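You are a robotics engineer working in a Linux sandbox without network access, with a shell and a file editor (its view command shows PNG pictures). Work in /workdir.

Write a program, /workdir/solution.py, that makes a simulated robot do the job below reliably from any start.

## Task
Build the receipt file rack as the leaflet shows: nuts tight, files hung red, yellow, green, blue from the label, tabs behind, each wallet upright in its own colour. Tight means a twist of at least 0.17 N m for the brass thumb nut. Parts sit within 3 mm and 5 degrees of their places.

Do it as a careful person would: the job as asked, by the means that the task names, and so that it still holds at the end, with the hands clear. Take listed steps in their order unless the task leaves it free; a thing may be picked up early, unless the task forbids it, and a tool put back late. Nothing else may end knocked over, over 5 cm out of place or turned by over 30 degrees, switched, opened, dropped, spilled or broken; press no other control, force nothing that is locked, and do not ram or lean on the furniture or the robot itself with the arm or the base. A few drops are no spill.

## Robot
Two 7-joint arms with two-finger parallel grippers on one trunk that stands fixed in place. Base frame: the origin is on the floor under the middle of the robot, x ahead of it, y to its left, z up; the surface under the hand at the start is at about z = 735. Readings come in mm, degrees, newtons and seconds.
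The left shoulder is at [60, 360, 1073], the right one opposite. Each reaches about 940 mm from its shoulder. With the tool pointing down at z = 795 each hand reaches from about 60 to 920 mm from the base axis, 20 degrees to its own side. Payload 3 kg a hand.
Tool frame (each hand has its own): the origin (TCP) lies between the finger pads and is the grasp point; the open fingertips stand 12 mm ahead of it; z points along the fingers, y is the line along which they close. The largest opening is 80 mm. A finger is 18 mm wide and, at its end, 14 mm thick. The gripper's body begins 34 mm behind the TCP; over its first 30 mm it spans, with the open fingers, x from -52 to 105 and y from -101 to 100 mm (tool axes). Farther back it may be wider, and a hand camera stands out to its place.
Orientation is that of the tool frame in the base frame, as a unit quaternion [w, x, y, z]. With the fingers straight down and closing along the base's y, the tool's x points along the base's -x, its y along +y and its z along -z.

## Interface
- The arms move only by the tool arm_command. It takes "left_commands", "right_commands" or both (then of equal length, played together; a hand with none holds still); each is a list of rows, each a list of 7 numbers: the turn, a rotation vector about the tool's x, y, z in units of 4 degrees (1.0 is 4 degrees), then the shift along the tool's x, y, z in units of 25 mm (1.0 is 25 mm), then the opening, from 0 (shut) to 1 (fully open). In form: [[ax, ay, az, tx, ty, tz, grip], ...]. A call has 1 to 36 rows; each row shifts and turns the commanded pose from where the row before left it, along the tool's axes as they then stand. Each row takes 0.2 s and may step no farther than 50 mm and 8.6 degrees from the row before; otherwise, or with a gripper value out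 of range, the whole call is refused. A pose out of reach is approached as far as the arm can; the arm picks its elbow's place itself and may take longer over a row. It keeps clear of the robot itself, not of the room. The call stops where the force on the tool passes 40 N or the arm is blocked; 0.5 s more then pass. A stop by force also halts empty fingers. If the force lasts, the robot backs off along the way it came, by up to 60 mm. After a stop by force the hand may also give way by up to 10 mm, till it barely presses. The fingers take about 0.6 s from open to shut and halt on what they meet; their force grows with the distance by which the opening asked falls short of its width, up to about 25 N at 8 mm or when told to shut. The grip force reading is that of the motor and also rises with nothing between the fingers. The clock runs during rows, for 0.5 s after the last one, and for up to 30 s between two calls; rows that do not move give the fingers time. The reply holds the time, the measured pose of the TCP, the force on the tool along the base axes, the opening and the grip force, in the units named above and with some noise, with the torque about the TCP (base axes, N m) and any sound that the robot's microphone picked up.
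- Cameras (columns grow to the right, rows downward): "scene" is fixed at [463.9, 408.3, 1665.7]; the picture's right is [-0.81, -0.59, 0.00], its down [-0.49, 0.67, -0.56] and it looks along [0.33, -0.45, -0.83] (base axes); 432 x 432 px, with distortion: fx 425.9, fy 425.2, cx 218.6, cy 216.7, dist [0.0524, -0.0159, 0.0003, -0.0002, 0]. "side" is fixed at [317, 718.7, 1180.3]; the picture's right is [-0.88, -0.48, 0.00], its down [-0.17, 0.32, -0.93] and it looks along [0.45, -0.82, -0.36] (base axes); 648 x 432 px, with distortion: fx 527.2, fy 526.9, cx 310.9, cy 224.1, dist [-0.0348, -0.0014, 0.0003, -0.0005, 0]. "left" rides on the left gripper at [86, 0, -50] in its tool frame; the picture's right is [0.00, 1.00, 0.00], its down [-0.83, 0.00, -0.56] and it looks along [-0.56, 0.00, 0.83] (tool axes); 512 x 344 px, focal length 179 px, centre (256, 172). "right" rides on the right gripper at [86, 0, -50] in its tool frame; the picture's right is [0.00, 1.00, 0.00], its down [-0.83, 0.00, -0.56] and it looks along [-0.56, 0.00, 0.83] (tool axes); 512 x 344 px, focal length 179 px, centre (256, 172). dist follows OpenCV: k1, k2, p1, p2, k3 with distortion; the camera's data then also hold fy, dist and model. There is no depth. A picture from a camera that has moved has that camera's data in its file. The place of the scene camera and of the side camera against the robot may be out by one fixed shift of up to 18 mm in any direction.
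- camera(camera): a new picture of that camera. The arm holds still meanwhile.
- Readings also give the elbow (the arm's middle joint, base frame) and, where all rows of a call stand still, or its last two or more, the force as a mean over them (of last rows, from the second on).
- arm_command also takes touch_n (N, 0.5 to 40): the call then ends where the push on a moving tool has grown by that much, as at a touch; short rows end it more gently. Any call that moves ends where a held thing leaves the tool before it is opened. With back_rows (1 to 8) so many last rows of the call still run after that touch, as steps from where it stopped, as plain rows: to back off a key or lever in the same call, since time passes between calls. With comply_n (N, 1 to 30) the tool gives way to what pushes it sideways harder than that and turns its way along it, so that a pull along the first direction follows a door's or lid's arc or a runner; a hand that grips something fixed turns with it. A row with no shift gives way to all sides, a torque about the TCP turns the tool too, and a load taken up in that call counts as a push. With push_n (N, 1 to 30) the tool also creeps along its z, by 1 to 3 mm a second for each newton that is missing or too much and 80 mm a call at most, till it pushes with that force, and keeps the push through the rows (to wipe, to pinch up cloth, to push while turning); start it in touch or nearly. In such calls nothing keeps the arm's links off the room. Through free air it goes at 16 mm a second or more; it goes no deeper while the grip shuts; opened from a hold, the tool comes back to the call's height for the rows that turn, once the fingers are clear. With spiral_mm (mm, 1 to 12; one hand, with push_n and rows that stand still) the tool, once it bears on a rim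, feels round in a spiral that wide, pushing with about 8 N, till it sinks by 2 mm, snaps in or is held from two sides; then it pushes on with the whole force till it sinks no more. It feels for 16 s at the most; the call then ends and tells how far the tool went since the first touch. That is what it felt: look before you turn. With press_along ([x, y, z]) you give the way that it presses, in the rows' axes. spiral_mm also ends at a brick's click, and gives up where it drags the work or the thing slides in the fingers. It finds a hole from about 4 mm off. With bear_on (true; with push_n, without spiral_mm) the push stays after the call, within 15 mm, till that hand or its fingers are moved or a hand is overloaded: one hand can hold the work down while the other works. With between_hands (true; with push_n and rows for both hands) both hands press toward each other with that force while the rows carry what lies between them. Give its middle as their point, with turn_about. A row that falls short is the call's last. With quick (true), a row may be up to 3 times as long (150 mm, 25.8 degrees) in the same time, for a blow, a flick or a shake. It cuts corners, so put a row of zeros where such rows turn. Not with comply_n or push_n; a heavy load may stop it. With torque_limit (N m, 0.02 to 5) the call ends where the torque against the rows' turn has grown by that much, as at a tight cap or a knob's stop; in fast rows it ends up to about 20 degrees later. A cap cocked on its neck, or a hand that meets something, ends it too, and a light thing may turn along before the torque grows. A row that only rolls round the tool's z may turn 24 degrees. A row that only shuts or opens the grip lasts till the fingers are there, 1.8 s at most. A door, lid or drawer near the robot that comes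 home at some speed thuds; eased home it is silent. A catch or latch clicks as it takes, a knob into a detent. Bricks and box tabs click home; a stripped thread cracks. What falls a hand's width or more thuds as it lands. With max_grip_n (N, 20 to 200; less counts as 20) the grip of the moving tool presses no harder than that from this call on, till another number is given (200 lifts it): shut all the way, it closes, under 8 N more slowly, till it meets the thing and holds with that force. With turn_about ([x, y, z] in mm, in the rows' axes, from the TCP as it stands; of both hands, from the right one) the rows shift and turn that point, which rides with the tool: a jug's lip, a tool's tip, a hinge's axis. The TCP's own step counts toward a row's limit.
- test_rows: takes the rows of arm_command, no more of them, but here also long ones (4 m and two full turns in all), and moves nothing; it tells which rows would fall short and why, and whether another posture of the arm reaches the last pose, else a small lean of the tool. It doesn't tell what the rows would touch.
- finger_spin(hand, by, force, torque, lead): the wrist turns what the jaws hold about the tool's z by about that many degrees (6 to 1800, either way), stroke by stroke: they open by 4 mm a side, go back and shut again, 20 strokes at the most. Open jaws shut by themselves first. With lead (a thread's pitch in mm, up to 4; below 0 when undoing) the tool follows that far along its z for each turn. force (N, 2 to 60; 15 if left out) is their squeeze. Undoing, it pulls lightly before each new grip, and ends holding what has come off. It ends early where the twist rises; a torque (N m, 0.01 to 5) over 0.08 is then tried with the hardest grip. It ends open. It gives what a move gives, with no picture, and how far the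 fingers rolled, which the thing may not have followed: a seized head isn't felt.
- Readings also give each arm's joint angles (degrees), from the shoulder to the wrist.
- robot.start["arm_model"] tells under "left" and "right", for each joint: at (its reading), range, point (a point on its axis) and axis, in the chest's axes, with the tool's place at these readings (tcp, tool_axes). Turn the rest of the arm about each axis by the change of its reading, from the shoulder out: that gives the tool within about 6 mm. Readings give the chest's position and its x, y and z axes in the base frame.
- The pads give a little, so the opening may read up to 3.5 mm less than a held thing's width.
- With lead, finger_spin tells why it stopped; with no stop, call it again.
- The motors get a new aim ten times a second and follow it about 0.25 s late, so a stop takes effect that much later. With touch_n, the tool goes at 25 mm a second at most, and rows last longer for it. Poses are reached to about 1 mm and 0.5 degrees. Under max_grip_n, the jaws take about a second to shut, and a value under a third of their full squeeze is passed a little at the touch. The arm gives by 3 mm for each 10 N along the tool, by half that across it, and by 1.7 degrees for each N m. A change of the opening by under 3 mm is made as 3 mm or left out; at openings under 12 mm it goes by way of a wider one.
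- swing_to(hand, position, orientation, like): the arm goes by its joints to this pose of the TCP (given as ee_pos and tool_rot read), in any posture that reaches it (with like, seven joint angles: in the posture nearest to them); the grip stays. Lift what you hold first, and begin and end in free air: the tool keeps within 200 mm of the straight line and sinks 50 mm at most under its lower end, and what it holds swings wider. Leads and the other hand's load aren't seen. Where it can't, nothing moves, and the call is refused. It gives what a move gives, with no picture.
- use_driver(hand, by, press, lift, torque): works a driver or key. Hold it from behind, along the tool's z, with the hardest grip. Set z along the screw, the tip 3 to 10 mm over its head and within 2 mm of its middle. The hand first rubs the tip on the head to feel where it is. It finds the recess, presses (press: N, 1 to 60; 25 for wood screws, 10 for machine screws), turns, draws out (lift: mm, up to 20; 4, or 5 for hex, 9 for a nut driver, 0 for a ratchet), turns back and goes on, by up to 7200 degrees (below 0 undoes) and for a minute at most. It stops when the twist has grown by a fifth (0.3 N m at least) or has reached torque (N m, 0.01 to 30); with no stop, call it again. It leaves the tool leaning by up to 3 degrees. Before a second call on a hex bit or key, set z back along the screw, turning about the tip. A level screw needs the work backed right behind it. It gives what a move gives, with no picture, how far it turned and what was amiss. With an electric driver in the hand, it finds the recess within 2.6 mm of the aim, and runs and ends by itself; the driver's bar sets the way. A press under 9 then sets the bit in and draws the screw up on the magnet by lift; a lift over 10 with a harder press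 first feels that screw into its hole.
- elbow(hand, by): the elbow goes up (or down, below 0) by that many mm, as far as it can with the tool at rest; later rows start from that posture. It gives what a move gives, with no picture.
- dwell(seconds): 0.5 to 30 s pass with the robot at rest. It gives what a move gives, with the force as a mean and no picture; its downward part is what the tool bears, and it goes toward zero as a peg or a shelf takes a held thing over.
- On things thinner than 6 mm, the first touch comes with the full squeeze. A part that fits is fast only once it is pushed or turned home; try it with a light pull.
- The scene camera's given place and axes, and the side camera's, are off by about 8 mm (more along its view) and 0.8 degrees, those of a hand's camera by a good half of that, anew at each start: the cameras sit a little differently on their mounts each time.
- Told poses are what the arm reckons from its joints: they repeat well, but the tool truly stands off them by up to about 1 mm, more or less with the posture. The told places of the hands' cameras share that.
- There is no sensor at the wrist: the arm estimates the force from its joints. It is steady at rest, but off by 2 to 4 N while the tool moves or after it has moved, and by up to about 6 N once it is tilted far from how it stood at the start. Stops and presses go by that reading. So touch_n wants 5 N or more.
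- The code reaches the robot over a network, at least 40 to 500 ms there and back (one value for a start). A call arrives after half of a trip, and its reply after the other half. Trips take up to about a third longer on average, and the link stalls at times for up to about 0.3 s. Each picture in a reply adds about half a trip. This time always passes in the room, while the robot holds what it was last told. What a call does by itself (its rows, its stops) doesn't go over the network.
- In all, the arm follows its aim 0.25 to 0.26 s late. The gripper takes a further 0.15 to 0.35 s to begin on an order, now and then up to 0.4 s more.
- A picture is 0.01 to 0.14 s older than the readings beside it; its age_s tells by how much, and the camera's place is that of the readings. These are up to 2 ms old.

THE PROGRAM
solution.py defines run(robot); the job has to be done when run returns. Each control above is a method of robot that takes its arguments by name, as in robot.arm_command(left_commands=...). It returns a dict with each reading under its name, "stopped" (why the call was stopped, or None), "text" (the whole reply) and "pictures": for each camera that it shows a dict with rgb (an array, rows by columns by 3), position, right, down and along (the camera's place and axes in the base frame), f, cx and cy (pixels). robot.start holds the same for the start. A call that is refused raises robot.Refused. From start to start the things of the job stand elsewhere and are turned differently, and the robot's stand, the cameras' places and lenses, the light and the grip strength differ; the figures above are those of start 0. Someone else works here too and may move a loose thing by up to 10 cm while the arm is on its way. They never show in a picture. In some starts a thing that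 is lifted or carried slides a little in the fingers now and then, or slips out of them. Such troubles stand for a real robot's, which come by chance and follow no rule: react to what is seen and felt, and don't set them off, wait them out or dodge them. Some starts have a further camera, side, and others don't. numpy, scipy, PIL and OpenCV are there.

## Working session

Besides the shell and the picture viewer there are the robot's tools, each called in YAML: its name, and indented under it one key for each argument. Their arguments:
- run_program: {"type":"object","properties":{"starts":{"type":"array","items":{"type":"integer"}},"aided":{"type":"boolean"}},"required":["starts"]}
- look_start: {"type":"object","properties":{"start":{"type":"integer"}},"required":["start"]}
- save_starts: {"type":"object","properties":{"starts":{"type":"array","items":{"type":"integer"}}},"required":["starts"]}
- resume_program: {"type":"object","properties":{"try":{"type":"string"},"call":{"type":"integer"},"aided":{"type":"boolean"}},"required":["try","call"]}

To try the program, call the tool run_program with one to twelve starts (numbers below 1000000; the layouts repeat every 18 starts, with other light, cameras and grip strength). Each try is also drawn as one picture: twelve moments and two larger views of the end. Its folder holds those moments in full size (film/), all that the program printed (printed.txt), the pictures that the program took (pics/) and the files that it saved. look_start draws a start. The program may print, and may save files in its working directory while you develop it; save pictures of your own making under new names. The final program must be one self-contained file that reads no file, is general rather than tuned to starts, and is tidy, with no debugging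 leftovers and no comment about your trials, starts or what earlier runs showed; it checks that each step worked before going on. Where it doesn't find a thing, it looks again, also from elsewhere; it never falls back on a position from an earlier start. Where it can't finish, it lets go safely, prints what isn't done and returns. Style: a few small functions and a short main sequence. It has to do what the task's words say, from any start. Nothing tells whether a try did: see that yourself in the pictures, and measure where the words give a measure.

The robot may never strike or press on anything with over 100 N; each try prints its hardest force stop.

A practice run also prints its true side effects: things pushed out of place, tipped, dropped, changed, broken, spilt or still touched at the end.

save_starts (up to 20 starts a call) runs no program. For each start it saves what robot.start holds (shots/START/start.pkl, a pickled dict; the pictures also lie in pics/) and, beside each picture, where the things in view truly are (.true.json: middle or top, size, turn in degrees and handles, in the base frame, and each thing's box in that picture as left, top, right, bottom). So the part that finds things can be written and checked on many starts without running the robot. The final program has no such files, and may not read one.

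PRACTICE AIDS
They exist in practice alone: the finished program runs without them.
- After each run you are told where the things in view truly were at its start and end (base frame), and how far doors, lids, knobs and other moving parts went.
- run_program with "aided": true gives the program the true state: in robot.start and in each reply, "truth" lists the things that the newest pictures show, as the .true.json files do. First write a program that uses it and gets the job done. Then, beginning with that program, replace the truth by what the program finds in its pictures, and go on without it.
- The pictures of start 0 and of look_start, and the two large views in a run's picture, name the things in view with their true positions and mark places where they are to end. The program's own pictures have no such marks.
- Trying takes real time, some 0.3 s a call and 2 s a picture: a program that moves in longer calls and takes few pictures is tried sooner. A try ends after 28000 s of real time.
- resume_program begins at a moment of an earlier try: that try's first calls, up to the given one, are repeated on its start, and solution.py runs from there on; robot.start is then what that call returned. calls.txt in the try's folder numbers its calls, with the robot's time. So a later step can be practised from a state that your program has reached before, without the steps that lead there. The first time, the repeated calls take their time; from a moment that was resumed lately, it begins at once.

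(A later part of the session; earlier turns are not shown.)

```bash
cd /workdir; cat src/30_job.py src/40_weight.py src/50_posts.py src/55_rails.py
```

```text
# ---------------------------------------------------------------- finding and handling parts

class Job:
    """The two arms and what is known of the parts."""

    def __init__(self, robot):
        self.robot, self.left, self.right = robot, Arm(self, robot, "left"), Arm(self, robot, "right")
        self.base = self.kit = None                     # the base's pose now and at first
        self.stock, self.fitted = [], []                # (part, pose): in the room, and on the base
        self.part = self.origin = self.loose = None     # the part in work, where it was kept and where it is

    def use(self, arm):
        """Clears the middle for one arm."""
        park(self.left if arm is self.right else self.right)
        if abs(arm.joints[0]) > 70:
            park(arm)
        return arm

    def elbow_room(self, arm):
        """How far the elbow may swing out before the arm comes near the wall on the right."""
        return arm.elbow[1] - (-420 if self.kit is None else self.kit[1, 3] - 480)

    def others(self):
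        """All parts but the one in work, with their poses."""
        return [(BASE, self.base), *self.stock, *((part, self.base @ T) for part, T in self.fitted)]


def park(arm):
    home = hand(480, arm.side * 350, 1040)
    if distance(arm.aim, home) > 60:
        up = reachable(arm, [moved(raised(arm.aim, 1000), (-back, 0, 0)) for back in range(0, 50, 5)])
        try:
            arm.move(up, moved(home, (100, -50 * arm.side, 20)))
        except Trouble:
            if arm.tool[2, 3] < 970 and arm.tool[0, 3] > 660:
                raise
            arm.move(shifted_to(arm.aim, 430, arm.aim[1, 3]))       # a wound-up wrist needs free air to swing in
    if distance(arm.aim, home) > 5 or abs(arm.joints[0]) > 25:
        arm.swing(home)


def reachable(arm, choices, tool=lambda T: T):
    """The first choice that the arm reaches with ease, or else the last."""
    return next((choice for choice in choices if arm.slack(tool(choice)) > 5), choices[-1])


def locate(view, part, guess, ranges):
    """The pose of a part that stands on a level surface near a guess, or None."""
    T, full = search(view, part, guess, ranges)
    edges = part.edges(T, view)
    x, share = fit([view], lambda x, _: placed(edges, T @ pose(x[0], x[1], 0, x[2])), (3, 3, 3), (3, 2, 1.5))
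    T = T @ pose(x[0], x[1], 0, x[2])
    note("locate", part.name, view.call, six(T)[:4], full, share)  #dev
    return T if min(full, share) > .4 and full + share > 1.1 else None


def seek(arm, part, guess, ranges, stand):
    """Looks for a part from a stand and, if need be, from beside it."""
    for aside in ((0, 0, 0), (-30, 50, 30), (-30, -50, 30)):
        arm.move(moved(stand, aside))
        T = locate(arm.look(), part, guess, ranges)
        if T is not None:
            return T
    raise Trouble(f"the {part.name} is not in sight")


def grasp(job, arm, T, grip, rise=20.):
    """Comes down on the part with the hand at grip in the part's frame, and takes hold."""
    job.loose = T
    arm.move(moved(T @ grip, (0, 0, rise)), within=1.5)
    if arm.meets(T @ grip, 5, 5):
        raise Trouble(f"the fingers came down on the {job.part.name}")
    arm.shut(job.part.thickness, grip)


def holding_at(arm, T):
    """The tool pose that puts the held part at T."""
    return T @ inv(arm.load)


def sight(job, arm):
    """Measures how the held part sits in the fingers; it may have slid down and turned since it was taken."""
    def refined(T, spans, slack=1.):
        edges = part.edges(T, view)
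        x, share = fit([view], lambda x, _: placed(edges, T @ pivot @ pose(*x) @ inv(pivot)),
                       (along / 4, 1, slack * min(down, 10) / 3, .3, slack * pitch / 4, 1), spans)
        T = T @ pivot @ pose(*x) @ inv(pivot)
        return share + .06 * (slack < 1) - .1 * (at(inv(arm.tool @ arm.load) @ T)[2] > 4), T

    view, part, T, pivot = arm.look(), job.part, arm.tool @ arm.load, pose(*at(inv(arm.load)))
    along, down, pitch = part.play
    found, _ = search(view, part, T @ pose(z=-.45 * down), [(along, 1), FIX, (.63 * down, 1), FIX, (pitch, 1)], pivot)
    share, T = max(refined(T, (3, 2, 2), .2), refined(T, (10, 6, 3, 2)), refined(T, (4, 3, 2)),
                   refined(found, (3, 2, 2)), key=lambda fit: fit[0])
    note("sight", part.name, view.call, six(inv(arm.tool @ arm.load) @ T), share)  #dev
    if share < .5:
        raise Trouble(f"the {part.name} cannot be made out in the fingers")
    arm.load = inv(arm.tool) @ T
    view.blocks.append((part.shape, T))
    return view


def probe(arm, point, pitch=15.):
    """Lowers the shut fingertips on a point and tells by how much the surface lies higher."""
    touch = hand(*point + (0, 0, 12 * np.cos(np.radians(pitch)) + 9 * np.sin(np.radians(pitch))), 0, pitch)
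    arm.grip = 0.
    arm.move(raised(touch, arm.aim[2, 3]), moved(touch, (0, 0, 14)), within=1.5)
    if not arm.feel(moved(touch, (0, 0, -9)), 5, 2):
        raise Trouble("a part is not where it was seen")
    return arm.tool[2, 3] - touch[2, 3]


def drag(arm, top, by, force):
    """Slides a flat part along under the shut fingertips."""
    probe(arm, top, 25)
    arm.press(arm.aim, force)
    arm.press(moved(arm.aim, by), force)
    arm.glide(moved(arm.aim, (0, 0, 10)), moved(arm.aim, (0, 0, 120)))


# ---------------------------------------------------------------- keeping clear

HAND = np.array([block((-28, 28), (-103, 103), (-100, -35)), block((-55, -26), (-20, 20), (-100, -32)),
                 block((26, 107), (-22, 22), (-80, -43)), block((-55, 55), (-55, 55), (-260, -100))])


def swollen(boxes, margin):
    return boxes + margin * np.sign(boxes - boxes.mean((-3, -2), keepdims=True))


@lru_cache(None)
def hand_blocks(opening, margin):
    """Boxes round the body, the camera, the wrist and the fingers."""
    fingers = [block((-10, 10), side * (opening / 2 + vec(0, thick)), zs) for side in (1, -1)
               for thick, zs in ((14.5, (-8, 12.5)), (20, (-20, -8)), (28, (-37, -20)))]
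    return swollen(np.array([*HAND, *fingers]), margin)


def obstacles(job):
    return np.array([*apply(job.kit, FURNITURE), *(box for part, T in job.others() for box in apply(T, part.boxes))])


def collide(ones, others):
    """Whether any of some boxes overlaps any of some others."""
    ones, others = ones.reshape(-1, 8, 3), others.reshape(-1, 8, 3)
    i, j = np.nonzero(np.all((ones.min(1)[:, None] < others.max(1)) & (ones.max(1)[:, None] > others.min(1)), -1))
    if len(i) == 0:
        return False
    first, second = (corners[:, [1, 3, 4]] - corners[:, :1] for corners in (ones[i], others[j]))
    axes = np.concatenate([first, second, np.cross(first[:, :, None], second[:, None]).reshape(-1, 9, 3)], 1)
    a, b = ones[i] @ axes.swapaxes(1, 2), others[j] @ axes.swapaxes(1, 2)
    return not np.all(np.any((a.min(1) > b.max(1)) | (b.min(1) > a.max(1)), -1))


def off_wall(job, tool):
    """By how much the forearm keeps off the wall on the right."""
    return (at(tool) - 207 * tool[:3, 2])[1] - job.kit[1, 3] + 480


def fits(job, arm, tool, opening, things, margin=0):
    """Whether the arm can hold the hand at a pose without touching the things. The wrist hardly bends upward."""
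    out = unit((at(tool) - arm.shoulder) * (1, 1, 0))
    turned = arm.side * (yaw_of(tool) - np.degrees(np.arctan2(out[1], out[0])))
    ahead, aside = out @ tool[:3, 2], out[0] * tool[1, 2] - out[1] * tool[0, 2]
    return (arm.slack(tool) > 3 and -125 < turned < 112 and (ahead < .6 or abs(aside) > .45)
            and arm.side * tool[1, 3] > -180 and off_wall(job, tool) > 0
            and not collide(apply(tool, hand_blocks(opening, margin)), things))


def passable(job, arm, start, end, opening, things, margin=0, load=None):
    """Whether the hand, and what it holds, can go straight from one pose to another."""
    count = int(2 + distance(start, end) / 12 + angle(start, end) / 6)
    for share in sorted(np.linspace(0, 1, count), key=lambda share: -abs(share - .5)):
        tool = blend(start, end, share)
        if not fits(job, arm, tool, opening, things, margin) or (
                load is not None and collide(apply(tool @ load, swollen(job.part.bulk, margin)), things)):
            return False
    return True


def route(job, arm, start, end, opening, things, load=None):
    """The two corners of the lowest way up, across and down for the hand and its load, or None."""
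    for height in np.arange(min(start[2, 3], end[2, 3]), 1130, 25):
        up, down = (raised(T, max(height, T[2, 3] + 22)) for T in (start, end))
        if not passable(job, arm, end, down, opening, things) or (
                load is not None and not passable(job, arm, moved(start, (0, 0, 4)), up, opening, things)):
            return None
        if passable(job, arm, up, down, opening, things, 9, load):
            return up, down


# ---------------------------------------------------------------- the base and the stock

def calibrate(job, arm):
    """Finds the base and, from several views of it, how the hand camera sits on its mount."""
    arm.grip = 80.
    job.use(arm).move(raised(arm.aim, 1000), hand(580, arm.side * 20, 1060))
    arm.white = arm.white * arm.look().grey(vec(650, 0, MAT) + grid((70, 4), (500, 4), FIX))
    base = job.base
    if base is None:
        base = seek(arm, BASE, pose(780, 0, MAT + 22), [(150, 10), (200, 10), FIX, (30, 6), FIX], arm.aim)
    views = []
    for x, y, z, yaw, pitch in ((-120, 50, 200, 0, 0), (-80, 90, 200, -90, 0), (-130, 30, 210, 45, 0),
                                (-60, 20, 200, 0, 35), (-90, 20, 95, 0, 10)):
        arm.move(hand(*at(base) + (x, arm.side * y, z), arm.side * yaw, pitch))
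        views.append(arm.look())

    def model(x, view):
        view.remount(x[:6])
        return placed(BASE_EDGES, moved(base @ pose(*x[6:10]), x[10:].reshape(-1, 3)[views.index(view)]))

    x, share = fit(views, model, (5, 5, 5, .5, .5, .5, 20, 20, .7, 5) + 15 * (.3,), (12, 8, 5, 3, 2, 2))
    note("calibrate", x[:10], share)  #dev
    if share < .6:
        job.base = None
        raise Trouble("the pictures of the base do not agree")
    seen = base @ pose(*x[6:10])
    if job.base is None or np.linalg.norm(x[6:8]) > 4:
        job.base = moved(seen, (0, 0, -x[8]))
    if job.kit is None:
        job.kit = job.base
    arm.mount, arm.bias = x[:6], at(seen) - at(job.base)
    arm.aim = moved(arm.aim, -arm.bias)


def find_base(job, view, doubt=10.):
    """Corrects the base's pose from a view."""
    def refined(T):
        x, share = fit([view], lambda x, _: placed(BASE_EDGES, T @ pose(*x)),
                       (doubt, doubt, .05, doubt / 2), (min(8, 2 * doubt), 4, 3, 2, 2))
        note("base", view.call, six(T @ pose(*x))[:4], share)  #dev
        return T @ pose(*x), share

    view.blocks += [(part.shape, job.base @ T) for part, T in job.fitted]
    base, share = refined(job.base)
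    if share < .5:
        base, share = refined(search(view, BASE, job.base, [(100, 5), (100, 5), FIX, (20, 4), FIX])[0])
    if share < .5:
        raise Trouble("the base is not in sight")
    job.base = base


def check_base(job, arm):
    """Has a fresh look at the base, from above the rack's full height."""
    arm.grip = 80.
    job.use(arm).move(raised(arm.aim, 1000), job.base @ hand(-90, 0, 230, 0, 15))
    find_base(job, arm.look())


def draw_base(job):
    """Pulls the base up to the rests of the rails, which brings its rear within reach."""
    arm = job.use(job.left if job.base[1, 3] > 0 else job.right)
    arm.grip = 80.
    for _ in range(3):
        arm.move(raised(arm.aim, MAT + 132), job.base @ hand(-70, 0, 110, 0, 10))
        find_base(job, arm.look())
        if job.base[0, 3] < job.kit[0, 3] - 20:
            return
        inside = job.base @ hand(*POCKET + (-6, 0, 5), 0, 18)
        arm.move(moved(inside, (0, 0, 20)))
        if arm.feel(inside):
            continue
        arm.feel(shifted_to(inside, job.kit[0, 3] - 19, inside[1, 3]), 20)
        job.base = moved(job.base, (min(0, arm.tool[0, 3] - inside[0, 3] + 12.5), 0, 0))
        arm.move(moved(arm.aim, (4, 0, 0)), moved(arm.aim, (4, 0, 30)))
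    raise Trouble("the base does not come forward")


def take_stock(job):
    """Notes where the posts and the rails are kept, and finds each file and each wallet by its colour."""
    job.stock = [*((POST, job.kit @ pose(x, -182, POST_TOP - 6)) for x in (-80, -25, 30, 85)),
                 *((RAIL, job.kit @ pose(x, 0, -8, 90)) for x in (-190, -143))]
    for arm, parts, row in ((job.left, FILES, pose(0, 300, 103)), (job.right, WALLETS, pose(0, -320, 114))):
        stand = job.kit @ row @ hand(-100, 0, 130, 0, 10)
        job.use(arm).move(raised(arm.aim, 1000), stand)
        for part in parts.values():
            job.stock.append((part, seek(arm, part, job.kit @ row, [(100, 5), (200, 4), FIX, (20, 5), FIX], stand)))


# ---------------------------------------------------------------- weight

WEIGHT_GRIP = hand(-8, 0, -2, 0, 22)


def take_weight(job, arm):
    """Picks the weight up, after sliding it out from where the wallets or the wall hinder the arm."""
    arm.grip = 80.
    T = seek(arm, WEIGHT, job.loose, [(130, 6), (220, 6), FIX, (90, 9), FIX], hand(560, job.loose[1, 3], 1000))
    for _ in range(5):
        T = T if abs(yaw_of(T) + 15) < 90 else T @ pose(yaw=180)
        tool = T @ WEIGHT_GRIP
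        by = vec(min(0, job.kit[0, 3] - 87 - apply(tool, HAND[:3, 0])[..., 0].max()), max(0, 25 - off_wall(job, tool)), 0)
        hindered = np.linalg.norm(by) > 3
        if hindered:
            arm.move(hand(*at(T) + (-20, 0, 130), 0, 15))
        else:
            arm.move(moved(tool, (0, 0, 160)), moved(tool, (0, 0, 90)))
        seen = seek(arm, WEIGHT, T, [(110, 5), (110, 5), FIX, (90, 9), FIX], arm.aim)
        if distance(seen, T) > 12 or abs(yaw_of(inv(T) @ seen)) > 8:
            arm.move(raised(arm.aim, 930))
        elif hindered:
            drag(arm, at(seen), by + 4 * unit(by), 18)
            seen, arm.grip = moved(seen, by), 80.
        else:
            return grasp(job, arm, seen, WEIGHT_GRIP)
        T = seen
    raise Trouble("the weight cannot be got at")


def carry_weight(job, arm, seat):
    """Goes round the posts, over the rails, to just above the pocket."""
    lane = job.kit @ pose(-205, -40, 70)
    arm.glide(raised(arm.aim, lane[2, 3] - 33), step=15)
    arm.glide(shifted_to(arm.aim, lane[0, 3], arm.aim[1, 3]), shifted_to(arm.aim, *at(lane)[:2]),
              shifted_to(holding_at(arm, moved(seat, (0, 0, 36))), lane[0, 3], lane[1, 3] + 60), step=25)


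def lower_weight(job, arm):
    """Dips one corner of the held weight into the pocket, nests it there, and levels the rest."""
    def corner(x, y, z, pitch, tip):
        return holding_at(arm, job.base @ pose(*POCKET + (x - 25.7, y - 65.7, z), 0, pitch)
                          @ pose(0, 0, 0, 90, tip) @ pose(65, -25, 30))

    for _ in range(3):
        arm.move(corner(3, 4, 20, 8, 3), corner(3, 4, 7, 8, 3), step=25)
        sight(job, arm)
        arm.move(corner(3, 4, 5, 8, 3), within=1.5)
        if not arm.meets(corner(3, 4, -4, 8, 3)):
            arm.glide(corner(3, -1, -4, 8, 3), corner(3, -.5, -4, 8, 0), corner(-.7, -.5, -4, 8, 0), step=2, turn=1)
            pitch = reachable(arm, (2, 3, 4, 5, 6, 7, 8), lambda pitch: corner(0, 0, -11, pitch, 0))
            arm.feel(corner(-.3, 0, -10.5, pitch, 0), 8, 1)
            arm.open(64)
            return arm.move(moved(arm.aim, (0, 0, 40)))
    raise Trouble("the weight does not go into its pocket")


def set_weight(job):
    arm = job.use(job.right)
    arm.grip = 80.
    arm.move(raised(arm.aim, 950), job.base @ hand(-70, 0, 130, 0, 10))
    find_base(job, arm.look())
    seat = pose(*POCKET + (0, 0, 14), 90)
    if distance(job.loose, job.base @ seat) > 8:
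        arm.move(hand(560, job.base[1, 3] - 100, 1000))
        take_weight(job, arm)
        carry_weight(job, arm, job.base @ seat)
        lower_weight(job, arm)
    arm.move(job.base @ hand(*at(seat) + (-15, 0, 50), 0, 20))
    high = probe(arm, apply(job.base, at(seat) - (5, 0, 0)), 20)
    note("weight high", high)  #dev
    arm.glide(moved(arm.aim, (0, 0, 40)))
    if abs(high) > 2.5:
        raise Trouble("the weight does not lie flat in its pocket")
    return seat


# ---------------------------------------------------------------- posts

POST_GRIP = hand(0, 0, -18, 0, 28)


def take_post(job, arm):
    """Takes the standing post, whose lowest part may be hidden, and lifts it clear."""
    T, arm.grip = job.loose, 40.
    job.use(arm).move(raised(arm.aim, 950), raised(moved(T @ POST_GRIP, (-35, 0, 0)), 950))
    arm.move(moved(T @ POST_GRIP, (-35, 0, 10)))
    view = arm.look()
    edges = POST.edges(T, view)[:-8]
    x, share = fit([view], lambda x, _: placed(edges, T @ pose(x[0], x[1], 0, 0, x[2], x[3])),
                   (1.5, 4, .4, .4), (6, 4, 3, 2))
    note("post", view.call, x, share)  #dev
    if share < .45:
        raise Trouble("no post stands where one was expected")
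    arm.move(T @ pose(x[0], x[1]) @ POST_GRIP, within=1.2)
    arm.shut(POST.thickness, POST_GRIP)
    arm.glide(moved(arm.aim, (0, 0, 18)), step=5)
    arm.glide(raised(arm.aim, MAT + 206))


def sight_post(arm):
    """Measures how the held post hangs: first how far its top has slid down, and then where its foot is."""
    if arm.width < arm.holding - 3:
        arm.load = inv(POST_GRIP) @ pose(z=-38)
        raise Trouble("the post hangs by its stud")
    view, T = arm.look(), arm.tool @ inv(POST_GRIP) @ pose(z=-14)
    edges = POST.edges(T, view)
    for marks, ranges in ((POST_HEAD, [FIX, (2, .5), (21, .5), FIX, FIX, FIX]), (edges, [*4 * [FIX], (14, .5), (14, .3)])):
        T = T @ poses(grid(*ranges))
        T = T[np.argmax(support(view, marks, T))]
    x, share = fit([view], lambda x, _: placed(edges, T @ pose(*x)), (.3, 1, 2, .3, 2, 1), (3, 2, 2))
    arm.load = inv(arm.tool) @ T @ pose(*x)
    note("sight", "post", view.call, six(POST_GRIP @ arm.load), share)  #dev
    if share < .55:
        raise Trouble("the post cannot be made out in the fingers")
    view.blocks.append((POST.shape, arm.tool @ arm.load))
    return view


def plant_post(job, arm, socket):
    def above(height):
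        return holding_at(arm, job.base @ pose(*socket + (0, 0, 152 + height)))

    for _ in range(3):
        arm.move(job.base @ pose(min(socket[0], 30), .8 * socket[1], 202) @ POST_GRIP, step=30)
        find_base(job, sight_post(arm), 2)
        arm.move(above(8), above(3), within=1)
        if arm.feel(above(-14), 5, 2):
            arm.press(arm.aim, 10, spiral_mm=3)
        arm.press(arm.aim, 15)
        rest = arm.tool[2, 3] - above(-16)[2, 3]
        note("post rest", rest)  #dev
        if abs(rest) < 7:
            arm.open(34)
            job.loose = job.base @ pose(*socket + (0, 0, POST_TOP))
            return arm.glide(moved(arm.aim, (-10, 0, 55)))
        arm.move(above(25))
    raise Trouble("a post does not go into its socket")


def set_post(job, socket):
    """The far left socket is out of the right arm's reach, so its post goes by way of the near one."""
    if socket is FAR_LEFT and job.loose[1, 3] < job.base[1, 3] + 40:
        take_post(job, job.right)
        plant_post(job, job.right, NEAR_LEFT)
    arm = job.left if socket[1] > 0 and job.loose[1, 3] >= job.base[1, 3] + 40 else job.right
    take_post(job, arm)
    plant_post(job, arm, socket)
    return pose(*socket + (0, 0, POST_TOP))


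# ---------------------------------------------------------------- rails

RAIL_GRIP = hand(0, 0, 0)


def take_rail(job, arm):
    """Takes the rail off its rests, after sliding it away from the base if need be."""
    T, clear = pose(*at(job.loose), yaw_of(job.kit) - 90 * arm.side), job.base[0, 3] - 144
    for _ in range(3):
        arm.grip = 26.
        arm.move(raised(arm.aim, 980), raised(T @ RAIL_GRIP, 980))
        T = seek(arm, RAIL, T, [(30, 3), (21, 3), FIX, (12, 3), FIX], T @ hand(0, 0, 110))
        if T[0, 3] < clear + 6:
            grasp(job, arm, T, RAIL_GRIP)
            arm.glide(moved(arm.aim, (0, 0, 12)), step=6)
            return arm.glide(moved(arm.aim, (0, 0, 190)), step=30)
        arm.move(hand(*at(T) + (-50, 0, 210), -90 * arm.side), hand(*at(T) + (-40, 0, 210), 0, 25),
                 hand(*at(T) + (-40, 0, 60), 0, 25))
        drag(arm, at(T), X * (clear - T[0, 3]), 6)
        T = job.loose = shifted_to(T, clear, T[1, 3])
    raise Trouble("a rail cannot be got at")


def set_rail(job, arm):
    seat = pose(0, 106 * arm.side, RAIL_TOP)

    def above(height):
        return holding_at(arm, job.base @ moved(seat, (0, 0, height)))

    take_rail(job, job.use(arm))
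    arm.move(above(50), above(19))
    for _ in range(3):
        find_base(job, sight(job, arm), 2)
        arm.move(above(16), within=1)
        if arm.feel(above(1), 5, 2):
            arm.press(arm.aim, 10, spiral_mm=2)
        arm.press(arm.aim, 10)
        rest = arm.tool[2, 3] - max(above(0)[2, 3], job.base[2, 3] + RAIL_TOP)
        note("rail rest", rest)  #dev
        if rest < 2:
            arm.open(30)
            arm.glide(moved(arm.aim, (0, 0, 40)))
            return seat
        arm.move(above(19))
    raise Trouble("a rail does not go over its studs")
```

```bash
cd /workdir; cat src/60_nuts.py src/70_files.py src/80_wallets.py
```

```text
# ---------------------------------------------------------------- nuts

THREAD = 6.2                    # length of the thread that a nut runs down, at 1 mm a turn
TIGHT = .17                     # twist of a tight nut, in N m
LEAN = 25.                      # pitch of the hand with which the far nuts are within reach
HANDOVER = pose(-190, 0, -8)    # a place between the rests that both arms reach

# A loose post leans in its socket, mostly across the rail, so its stud may stand at any of these spots.
SPOTS = sorted(grid((4, 2), (7, 1.15), FIX)[::2], key=lambda spot: np.hypot(2 * spot[0], spot[1]))


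def nut_grip(yaw=0., pitch=LEAN):
    return hand(0, 0, 2.5, yaw, pitch)


def free_turns(job, arm, T):
    """The turns of an upright nut in which the usual grip has room."""
    turns, things = [pose(*at(T), yaw) for yaw in range(-50, 51, 10)], obstacles(job)
    return [T for T in turns if fits(job, arm, moved(T @ nut_grip(), (0, 0, 2)), 29, things)]


def take_nut(job, arm, ranges):
    """Takes a nut from the mat, with the fingers turned so that they miss its neighbours, and lifts it."""
    def crowding(T):
        tips = apply(T, np.vstack([grid((10, 2), (7, 2), FIX) + y * Y for y in (-23, 23)]))
        return arm.view.pick(brass, tips).mean() + abs(yaw_of(T)) / 2000

    arm.grip, T = 29., job.loose
    job.use(arm).move(raised(arm.aim, 960), hand(590, T[1, 3], 960))
    T = seek(arm, NUT, pose(*at(T)), ranges, hand(590, T[1, 3], 930))
    T = seek(arm, NUT, T, [(10, 2), (10, 2), FIX, FIX, FIX], moved(T @ nut_grip(), (-25, 0, 55)))
    job.loose, brass, turns = T, arm.view.likeness("brass"), free_turns(job, arm, T)
    if not turns:
        raise Trouble("the nut lies where the fingers have no room")
    grasp(job, arm, min(turns, key=crowding), nut_grip())
    arm.glide(moved(arm.aim, (0, 0, 20)), hand(job.kit[0, 3] - 190, T[1, 3], MAT + 45, 0, LEAN), step=25)


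def fetch_nut(job, arm, socket):
    """The nuts lie on the left; for the right arm, the left one puts one down between the rests.

    A nut is carried round the open files, not over them.
    """
    place, carrier = job.kit @ HANDOVER, job.left
    if arm is job.left or distance(job.loose, place) > 30:
        take_nut(job, carrier, [(40, 4), (130, 4), FIX, FIX, FIX])
    if carrier.holding and arm is job.right:
        carrier.glide(holding_at(carrier, moved(place, (0, 0, 28))), holding_at(carrier, moved(place, (0, 0, 10))), step=25)
        carrier.feel(holding_at(carrier, moved(place, (0, 0, -3))))
        carrier.open(36)
    if arm is job.right:
        take_nut(job, arm, [(20, 4), (20, 4), FIX, FIX, FIX])
    before = shifted_to(arm.aim, arm.aim[0, 3], apply(job.base, socket)[1])
    arm.glide(before, raised(before, 960), step=30)


def wrench(job, arm, socket, height, share, pitch):
    """The hand on a nut at that height, at a share from 1 to -1 of the widest stroke that it reaches."""
    point = apply(job.base, socket + (0, 0, height))
    heading = np.degrees(np.arctan2(*(point - arm.shoulder)[1::-1]))
    swing = reachable(arm, range(60 if pitch else 90, 19, -2), lambda swing: pose(*point) @ nut_grip(heading + swing, pitch))
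    return pose(*point) @ nut_grip(heading + share * swing, pitch)


def stroke(arm, end, back):
    """Grips, turns to the end pose, lets go and turns back; all about the upright through the nut."""
    rows, turn = [], 8.5 if end[2, 2] > -.99 else 20
    for grip, target in ((0., arm.aim), (0., end), (0., end), (32., end), (32., back)):
        arm.grip = grip
        rows += arm.rows([target], turn=turn)
    arm.part_with()
    if arm.send(rows):
        raise Trouble("the hand met something while it turned a nut")


def nut_height(job, arm, socket, height):
    """Measures how high a nut stands on its stud."""
    view = arm.look()
    T, full = search(view, NUT, pose(*apply(job.base, socket + (0, 0, height)), yaw_of(arm.tool)),
                     [FIX, (2, 1), (6, 1), FIX, FIX])
    edges = NUT.edges(T, view)
    x, share = fit([view], lambda x, _: placed(edges, T @ pose(*x)), (.08, 1, 1), (3, 2, 1.5))
    note("nut", view.call, at(inv(job.base) @ T @ pose(*x)) - socket, full, share)  #dev
    if full < .6 or share < .4:
        raise Trouble("the nut is not on its stud")
    return at(inv(job.base) @ T @ pose(*x))[2]


def twist(arm):
    """Turns the nut on a little, and measures the twist that is still on the resting fingers till they open."""
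    arm.shut(NUT.thickness, nut_grip())
    arm.holding = False
    arm.glide(about(at(arm.aim), -12 * Z) @ arm.aim)
    gripping = arm.torque[2]
    arm.open(32)
    note("twist", gripping - arm.torque[2])  #dev
    return gripping - arm.torque[2]


def catches(arm):
    """Gives a nut that touches its stud a small turn, and tells whether the rail then follows a light pull."""
    arm.press(about(at(arm.aim), -20 * Z) @ arm.aim, 6)
    before, start = arm.look(), at(arm.tool)
    arm.glide(moved(arm.aim, (0, 0, 8)), step=2)
    after, points = arm.look(), (start - 25 * Z + grid((6, 1), (6, 1), (5, 1)))[None]
    was = sample(before.rgb, before.project(points))
    stayed, followed = (np.abs(sample(after.rgb, after.project(points + shift)) - was).mean()
                        for shift in (0, at(arm.tool) - start))
    note("catch", before.call, after.call, at(arm.tool) - start, stayed, followed)  #dev
    return followed < stayed


def start_nut(job, arm, socket):
    """Feels for the stud with the held nut till the thread catches, and draws the post upright with it."""
    def hold(spot, height, share):
        return moved(wrench(job, arm, socket + spot, NUT_TOP + THREAD + height, share, LEAN), (0, 0, slid))

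    slid = 0
    arm.move(hold(0, 35, 0), hold(0, 14, 0))
    sight(job, arm)
    slid = at(inv(arm.load) @ inv(nut_grip()))[2]
    for spot in SPOTS:
        arm.move(hold(spot, 5, .8), within=1)
        touched = arm.feel(hold(spot, -3, .8), 5, 2)
        note("nut on", spot, at(inv(job.base) @ arm.tool @ arm.load) - socket, slid)  #dev
        if touched and catches(arm):
            arm.press(hold(0, 0, -1), 6)
            return arm.open(32)
        arm.glide(raised(arm.aim, hold(0, 5, 0)[2, 3]))
    raise Trouble("a nut does not catch on its stud")


def tighten(job, arm, socket):
    """Runs a nut down its stud and turns on, with the full grip, till it holds the twist.

    Much of the twist goes out of the fingers as they come to rest. So a nut is also tight when
    they have slid round it, against a lesser reading, in three rounds.
    """
    def hold(share, pitch=LEAN if socket[0] > 0 else 0):
        return wrench(job, arm, socket, height, share, pitch)

    height, resisted = NUT_TOP + THREAD, 0
    for _ in range(12):
        arm.move(hold(0, LEAN))
        height = max(NUT_TOP, nut_height(job, arm, socket, height))
        arm.move(hold(1), within=1.5)
        gain = (yaw_of(hold(1)) - yaw_of(hold(-1))) / 360
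        strokes = int((height - NUT_TOP + .5) / gain) + 1
        for _ in range(min(strokes, 8)):
            height = max(NUT_TOP, height - gain)
            stroke(arm, hold(-1), hold(1))
        if strokes <= 8:
            held = max(twist(arm) for _ in range(5))
            resisted += held > .07
            if held > TIGHT + .04 or resisted == 3:
                return arm.move(moved(arm.aim, (0, 0, 30)), hand(*at(arm.aim) + (-60, 0, 60), 0, 15))
    raise Trouble("a nut does not become tight")


def set_nut(job, socket):
    arm, seat = job.left if socket[1] > 0 else job.right, pose(*socket + (0, 0, NUT_TOP))
    if distance(job.loose, job.base @ seat) > 12:
        check_base(job, job.left)
        fetch_nut(job, arm, socket)
        start_nut(job, arm, socket)
    else:
        arm.grip = 32.
        job.use(arm).move(raised(arm.aim, 980), wrench(job, arm, socket, NUT_TOP + 50, 0, LEAN))
    tighten(job, arm, socket)
    return seat


# ---------------------------------------------------------------- files

def hung(x):
    return pose(x, 0, FILE_TOP, -90)


def find_in_row(job, arm):
    """Has a close look at the file or wallet that is next."""
    stand = pose(*at(job.loose)) @ hand(-60, 0, 70, 0, 15)
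    arm.move(raised(arm.aim, 1000), raised(stand, 1000))
    return seek(arm, job.part, job.loose, [(30, 3), (30, 3), FIX, (21, 3), FIX], stand)


def on_tab(colour):
    """The spot on a file's tab that is nearest to its middle."""
    return min(TABS[colour][0, 0, 0] - 11, TABS[colour][0, 1, 0] + 11, key=abs), 14, 13


def file_grips(part):
    """A file is pinched by its rear wall, its front wall or its tab. The foremost one will have no room behind it."""
    rear, front, tab = (-15, 14, -8), (-15, -14, -8), on_tab(part.colour)
    return [hand(*spot, 0, 10) for spot in ((front,) if part is FILES["red"] else (rear, front, tab))]


def free_grips(job, T):
    """The grips on a standing file for which its neighbours leave room."""
    things = obstacles(job)
    return [grip for grip in file_grips(job.part) if fits(job, job.left, T @ grip, 13, things, -2.5)]


def take_file(job, arm):
    arm.grip = 13.
    T = job.loose = find_in_row(job, arm)
    grips = free_grips(job, T)
    if not grips:
        raise Trouble(f"the {job.part.name} stands where the fingers have no room")
    arm.move(raised(T @ grips[0], arm.aim[2, 3]))
    grasp(job, arm, T, grips[0], 43)
    arm.glide(moved(arm.aim, (0, 0, 15)), step=8)
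    arm.glide(moved(arm.aim, (0, 0, 208)), step=25)


def over(job, arm, seat, height):
    """The tool pose that holds a part above its seat; its top leans toward the robot if the reach asks for that."""
    T = job.base @ moved(seat, (0, 0, height))
    foot = apply(T, job.part.shape[1].mean(0))
    return reachable(arm, [holding_at(arm, about(foot, -lean * Y) @ T) for lean in np.arange(0, 12, .5)])


def lower(job, arm, seat, heights):
    """Lowers the held part through some heights above its seat. If it meets something, it is lifted out again."""
    for _ in range(2):
        sight(job, arm)
        arm.move(over(job, arm, seat, heights[0]), within=1.5)
        if not any(arm.meets(over(job, arm, seat, height), 5, 5) for height in heights[1:]):
            return
        arm.move(over(job, arm, seat, heights[0] + 15), step=10)
    arm.move(moved(arm.aim, (-60, 0, 0)))
    raise Trouble(f"the {job.part.name} meets something on its way down")


def rest_file(job, arm, seat):
    arm.move(over(job, arm, seat, 10), within=1)
    arm.feel(over(job, arm, seat, -6), 5, 2)
    note("hang", six(inv(job.base) @ arm.tool @ arm.load))  #dev
    arm.open(10)
    arm.move(moved(arm.aim, (0, 0, 45)))


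def rehang_file(job, arm, T, seat):
    """Lifts a file that hangs off its place and lets it down again."""
    grip, arm.grip = file_grips(job.part)[0], 10.
    arm.move(raised(T @ grip, arm.aim[2, 3]))
    grasp(job, arm, T, grip, 45)
    arm.glide(moved(arm.aim, (0, 0, 10)), step=5)
    rest_file(job, arm, seat)


def see_file(job, arm, part, x):
    """The pose, on the base, of a file that hangs near x. Its top edge tells if a hook stands on top of its rail."""
    arm.move(raised(arm.aim, 975), job.base @ hand(x - 20, 0, FILE_TOP + 65, 0, 33))
    view, top = arm.look(), line((-92, -15, 0), (92, -15, 0), -Z, ANY, 30, .05)
    T, full = search(view, part, job.base @ hung(x), [(4, 2), (36, 2), FIX, FIX, FIX])
    (rise, slope), _ = fit([view], lambda x, _: placed(top, T @ pose(z=x[0], pitch=x[1])), (4, 3), (7, 5, 3, 2))
    if rise + 1.6 * abs(slope) > 2.8:
        T = T @ pose(-2.5 * np.sign(slope), -1, 3, 0, 1.6 * np.sign(slope))
    edges = part.edges(T, view)
    error, share = fit([view], lambda x, _: placed(edges, T @ pose(*x)), (2, 2, .05, 2, .05, .3), (3, 2, 1.5))
    note("file", part.name, view.call, six(inv(job.base) @ T @ pose(*error)), full, share, rise + 1.6 * abs(slope))  #dev
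    if full < .6 or share < .25:
        raise Trouble(f"the {part.name} does not hang on the rails")
    return inv(job.base) @ T @ pose(*error)


def push_file(job, arm, part, T):
    """Slides a hung file back along the rails to its place with the tips of the open fingers, and returns its pose."""
    def touching(x, y=0):
        return job.base @ hand(x - 30, y, FILE_TOP - 1, 0, 30)

    place, arm.grip = PLACES[part.colour], 80.
    end = place - 1
    for _ in range(5):
        if T[0, 3] > place - .8:
            return T
        arm.move(moved(touching(T[0, 3] - 10), (0, 0, 50)), touching(T[0, 3] - 10), within=1.5)
        arm.feel(touching(end, -T[1, 3]), 8, 4)
        reached = at(inv(job.base) @ arm.tool)[0] + 30
        arm.glide(touching(reached - 12, -T[1, 3]))
        T = see_file(job, arm, part, reached)
        end = min(end + place - T[0, 3], end + 2.5)
    raise Trouble(f"the {part.name} does not slide to its place")


def set_file(job):
    """Hangs the file at the front, where the arm reaches, and pushes it back to its place."""
    arm, place, (behind, T) = job.left, PLACES[job.part.colour], job.fitted[-1]
    front = hung(min(place - .5, -45))
    check_base(job, arm)
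    if job.loose[2, 3] < job.base[2, 3] + FILE_TOP - 20:
        if job.loose is not job.origin and behind in FILES.values():
            job.fitted[-1] = behind, push_file(job, arm, behind, see_file(job, arm, behind, T[0, 3]))
        take_file(job, arm)
        arm.move(over(job, arm, front, 170), step=25, turn=6)
        lower(job, arm, front, (152, 80, 10))
        rest_file(job, arm, front)
    for allowed in vec(1.6, 1.8, 2, 2.4, 2.8) + (place > -45):
        T = see_file(job, arm, job.part, at(inv(job.base) @ job.loose)[0])
        seated = T[2, 3] < FILE_TOP + 1.5 and np.hypot(max(0, T[0, 3] - place), T[1, 3]) < allowed
        if seated or T[0, 3] > -35:
            return push_file(job, arm, job.part, T)
        rehang_file(job, arm, job.base @ T, front)
    raise Trouble(f"the {job.part.name} does not settle on the rails")


# ---------------------------------------------------------------- wallets

WALLET_GRIP = hand(-65, 0, -12, 0, 35)
CREEP = 1.3         # a wallet that is held at one end settles that far toward it


def take_wallet(job, arm):
    arm.grip = 28.
    T = find_in_row(job, arm)
    arm.move(raised(T @ WALLET_GRIP, arm.aim[2, 3]))
    grasp(job, arm, T, WALLET_GRIP, 37)
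    arm.glide(moved(arm.aim, (0, 0, 20)), step=8)
    arm.glide(moved(arm.aim, (0, 0, 218)), step=25)


def file_wallet(job, arm, seat, clear):
    """Lowers the held wallet into its file, till the fingertips are just above a height."""
    start = over(job, arm, seat, 172)
    arm.move(moved(start, (-40, -50, 0)), start, step=25, turn=6)
    lower(job, arm, seat, (150, 115, 80, 45))
    end = max(0, job.base[2, 3] + clear + 16.5 - over(job, arm, seat, 0)[2, 3])
    arm.meets(over(job, arm, seat, end), 5, 5)
    arm.move(arm.aim, within=.8)
    note("wallet", six(inv(job.base @ seat) @ arm.tool @ arm.load))  #dev
    arm.open(18)
    arm.move(moved(arm.aim, (0, 0, 45)))


def is_filed(job, arm, seat):
    """Whether the wallet's top edge shows above its file."""
    arm.move(raised(arm.aim, 985), job.base @ hand(seat[0, 3] - 20, 0, FILE_TOP + 75, 0, 33))
    view = arm.look()
    like = view.likeness(job.part.colour)
    shown = max(view.pick(like, apply(job.base @ seat, grid((75, 5), FIX, FIX) + y * Y)).mean() for y in (-3, 0, 3))
    note("filed", view.call, shown)  #dev
    return shown > .55


def set_wallet(job):
    arm, colour = job.use(job.right), job.part.colour
    place = next(T for part, T in job.fitted if part is FILES[colour])
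    seat = pose((place[0, 3] + PLACES[colour]) / 2 - .2, place[1, 3] / 2, WALLET_TOP, 90)
    if job.loose is job.origin or not is_filed(job, arm, seat):
        take_wallet(job, arm)
        file_wallet(job, arm, moved(seat, CREEP * Y), FILE_TOP + 22 * (colour == "blue"))
        if not is_filed(job, arm, seat):
            raise Trouble(f"the {job.part.name} does not stand in its file")
    return seat
```

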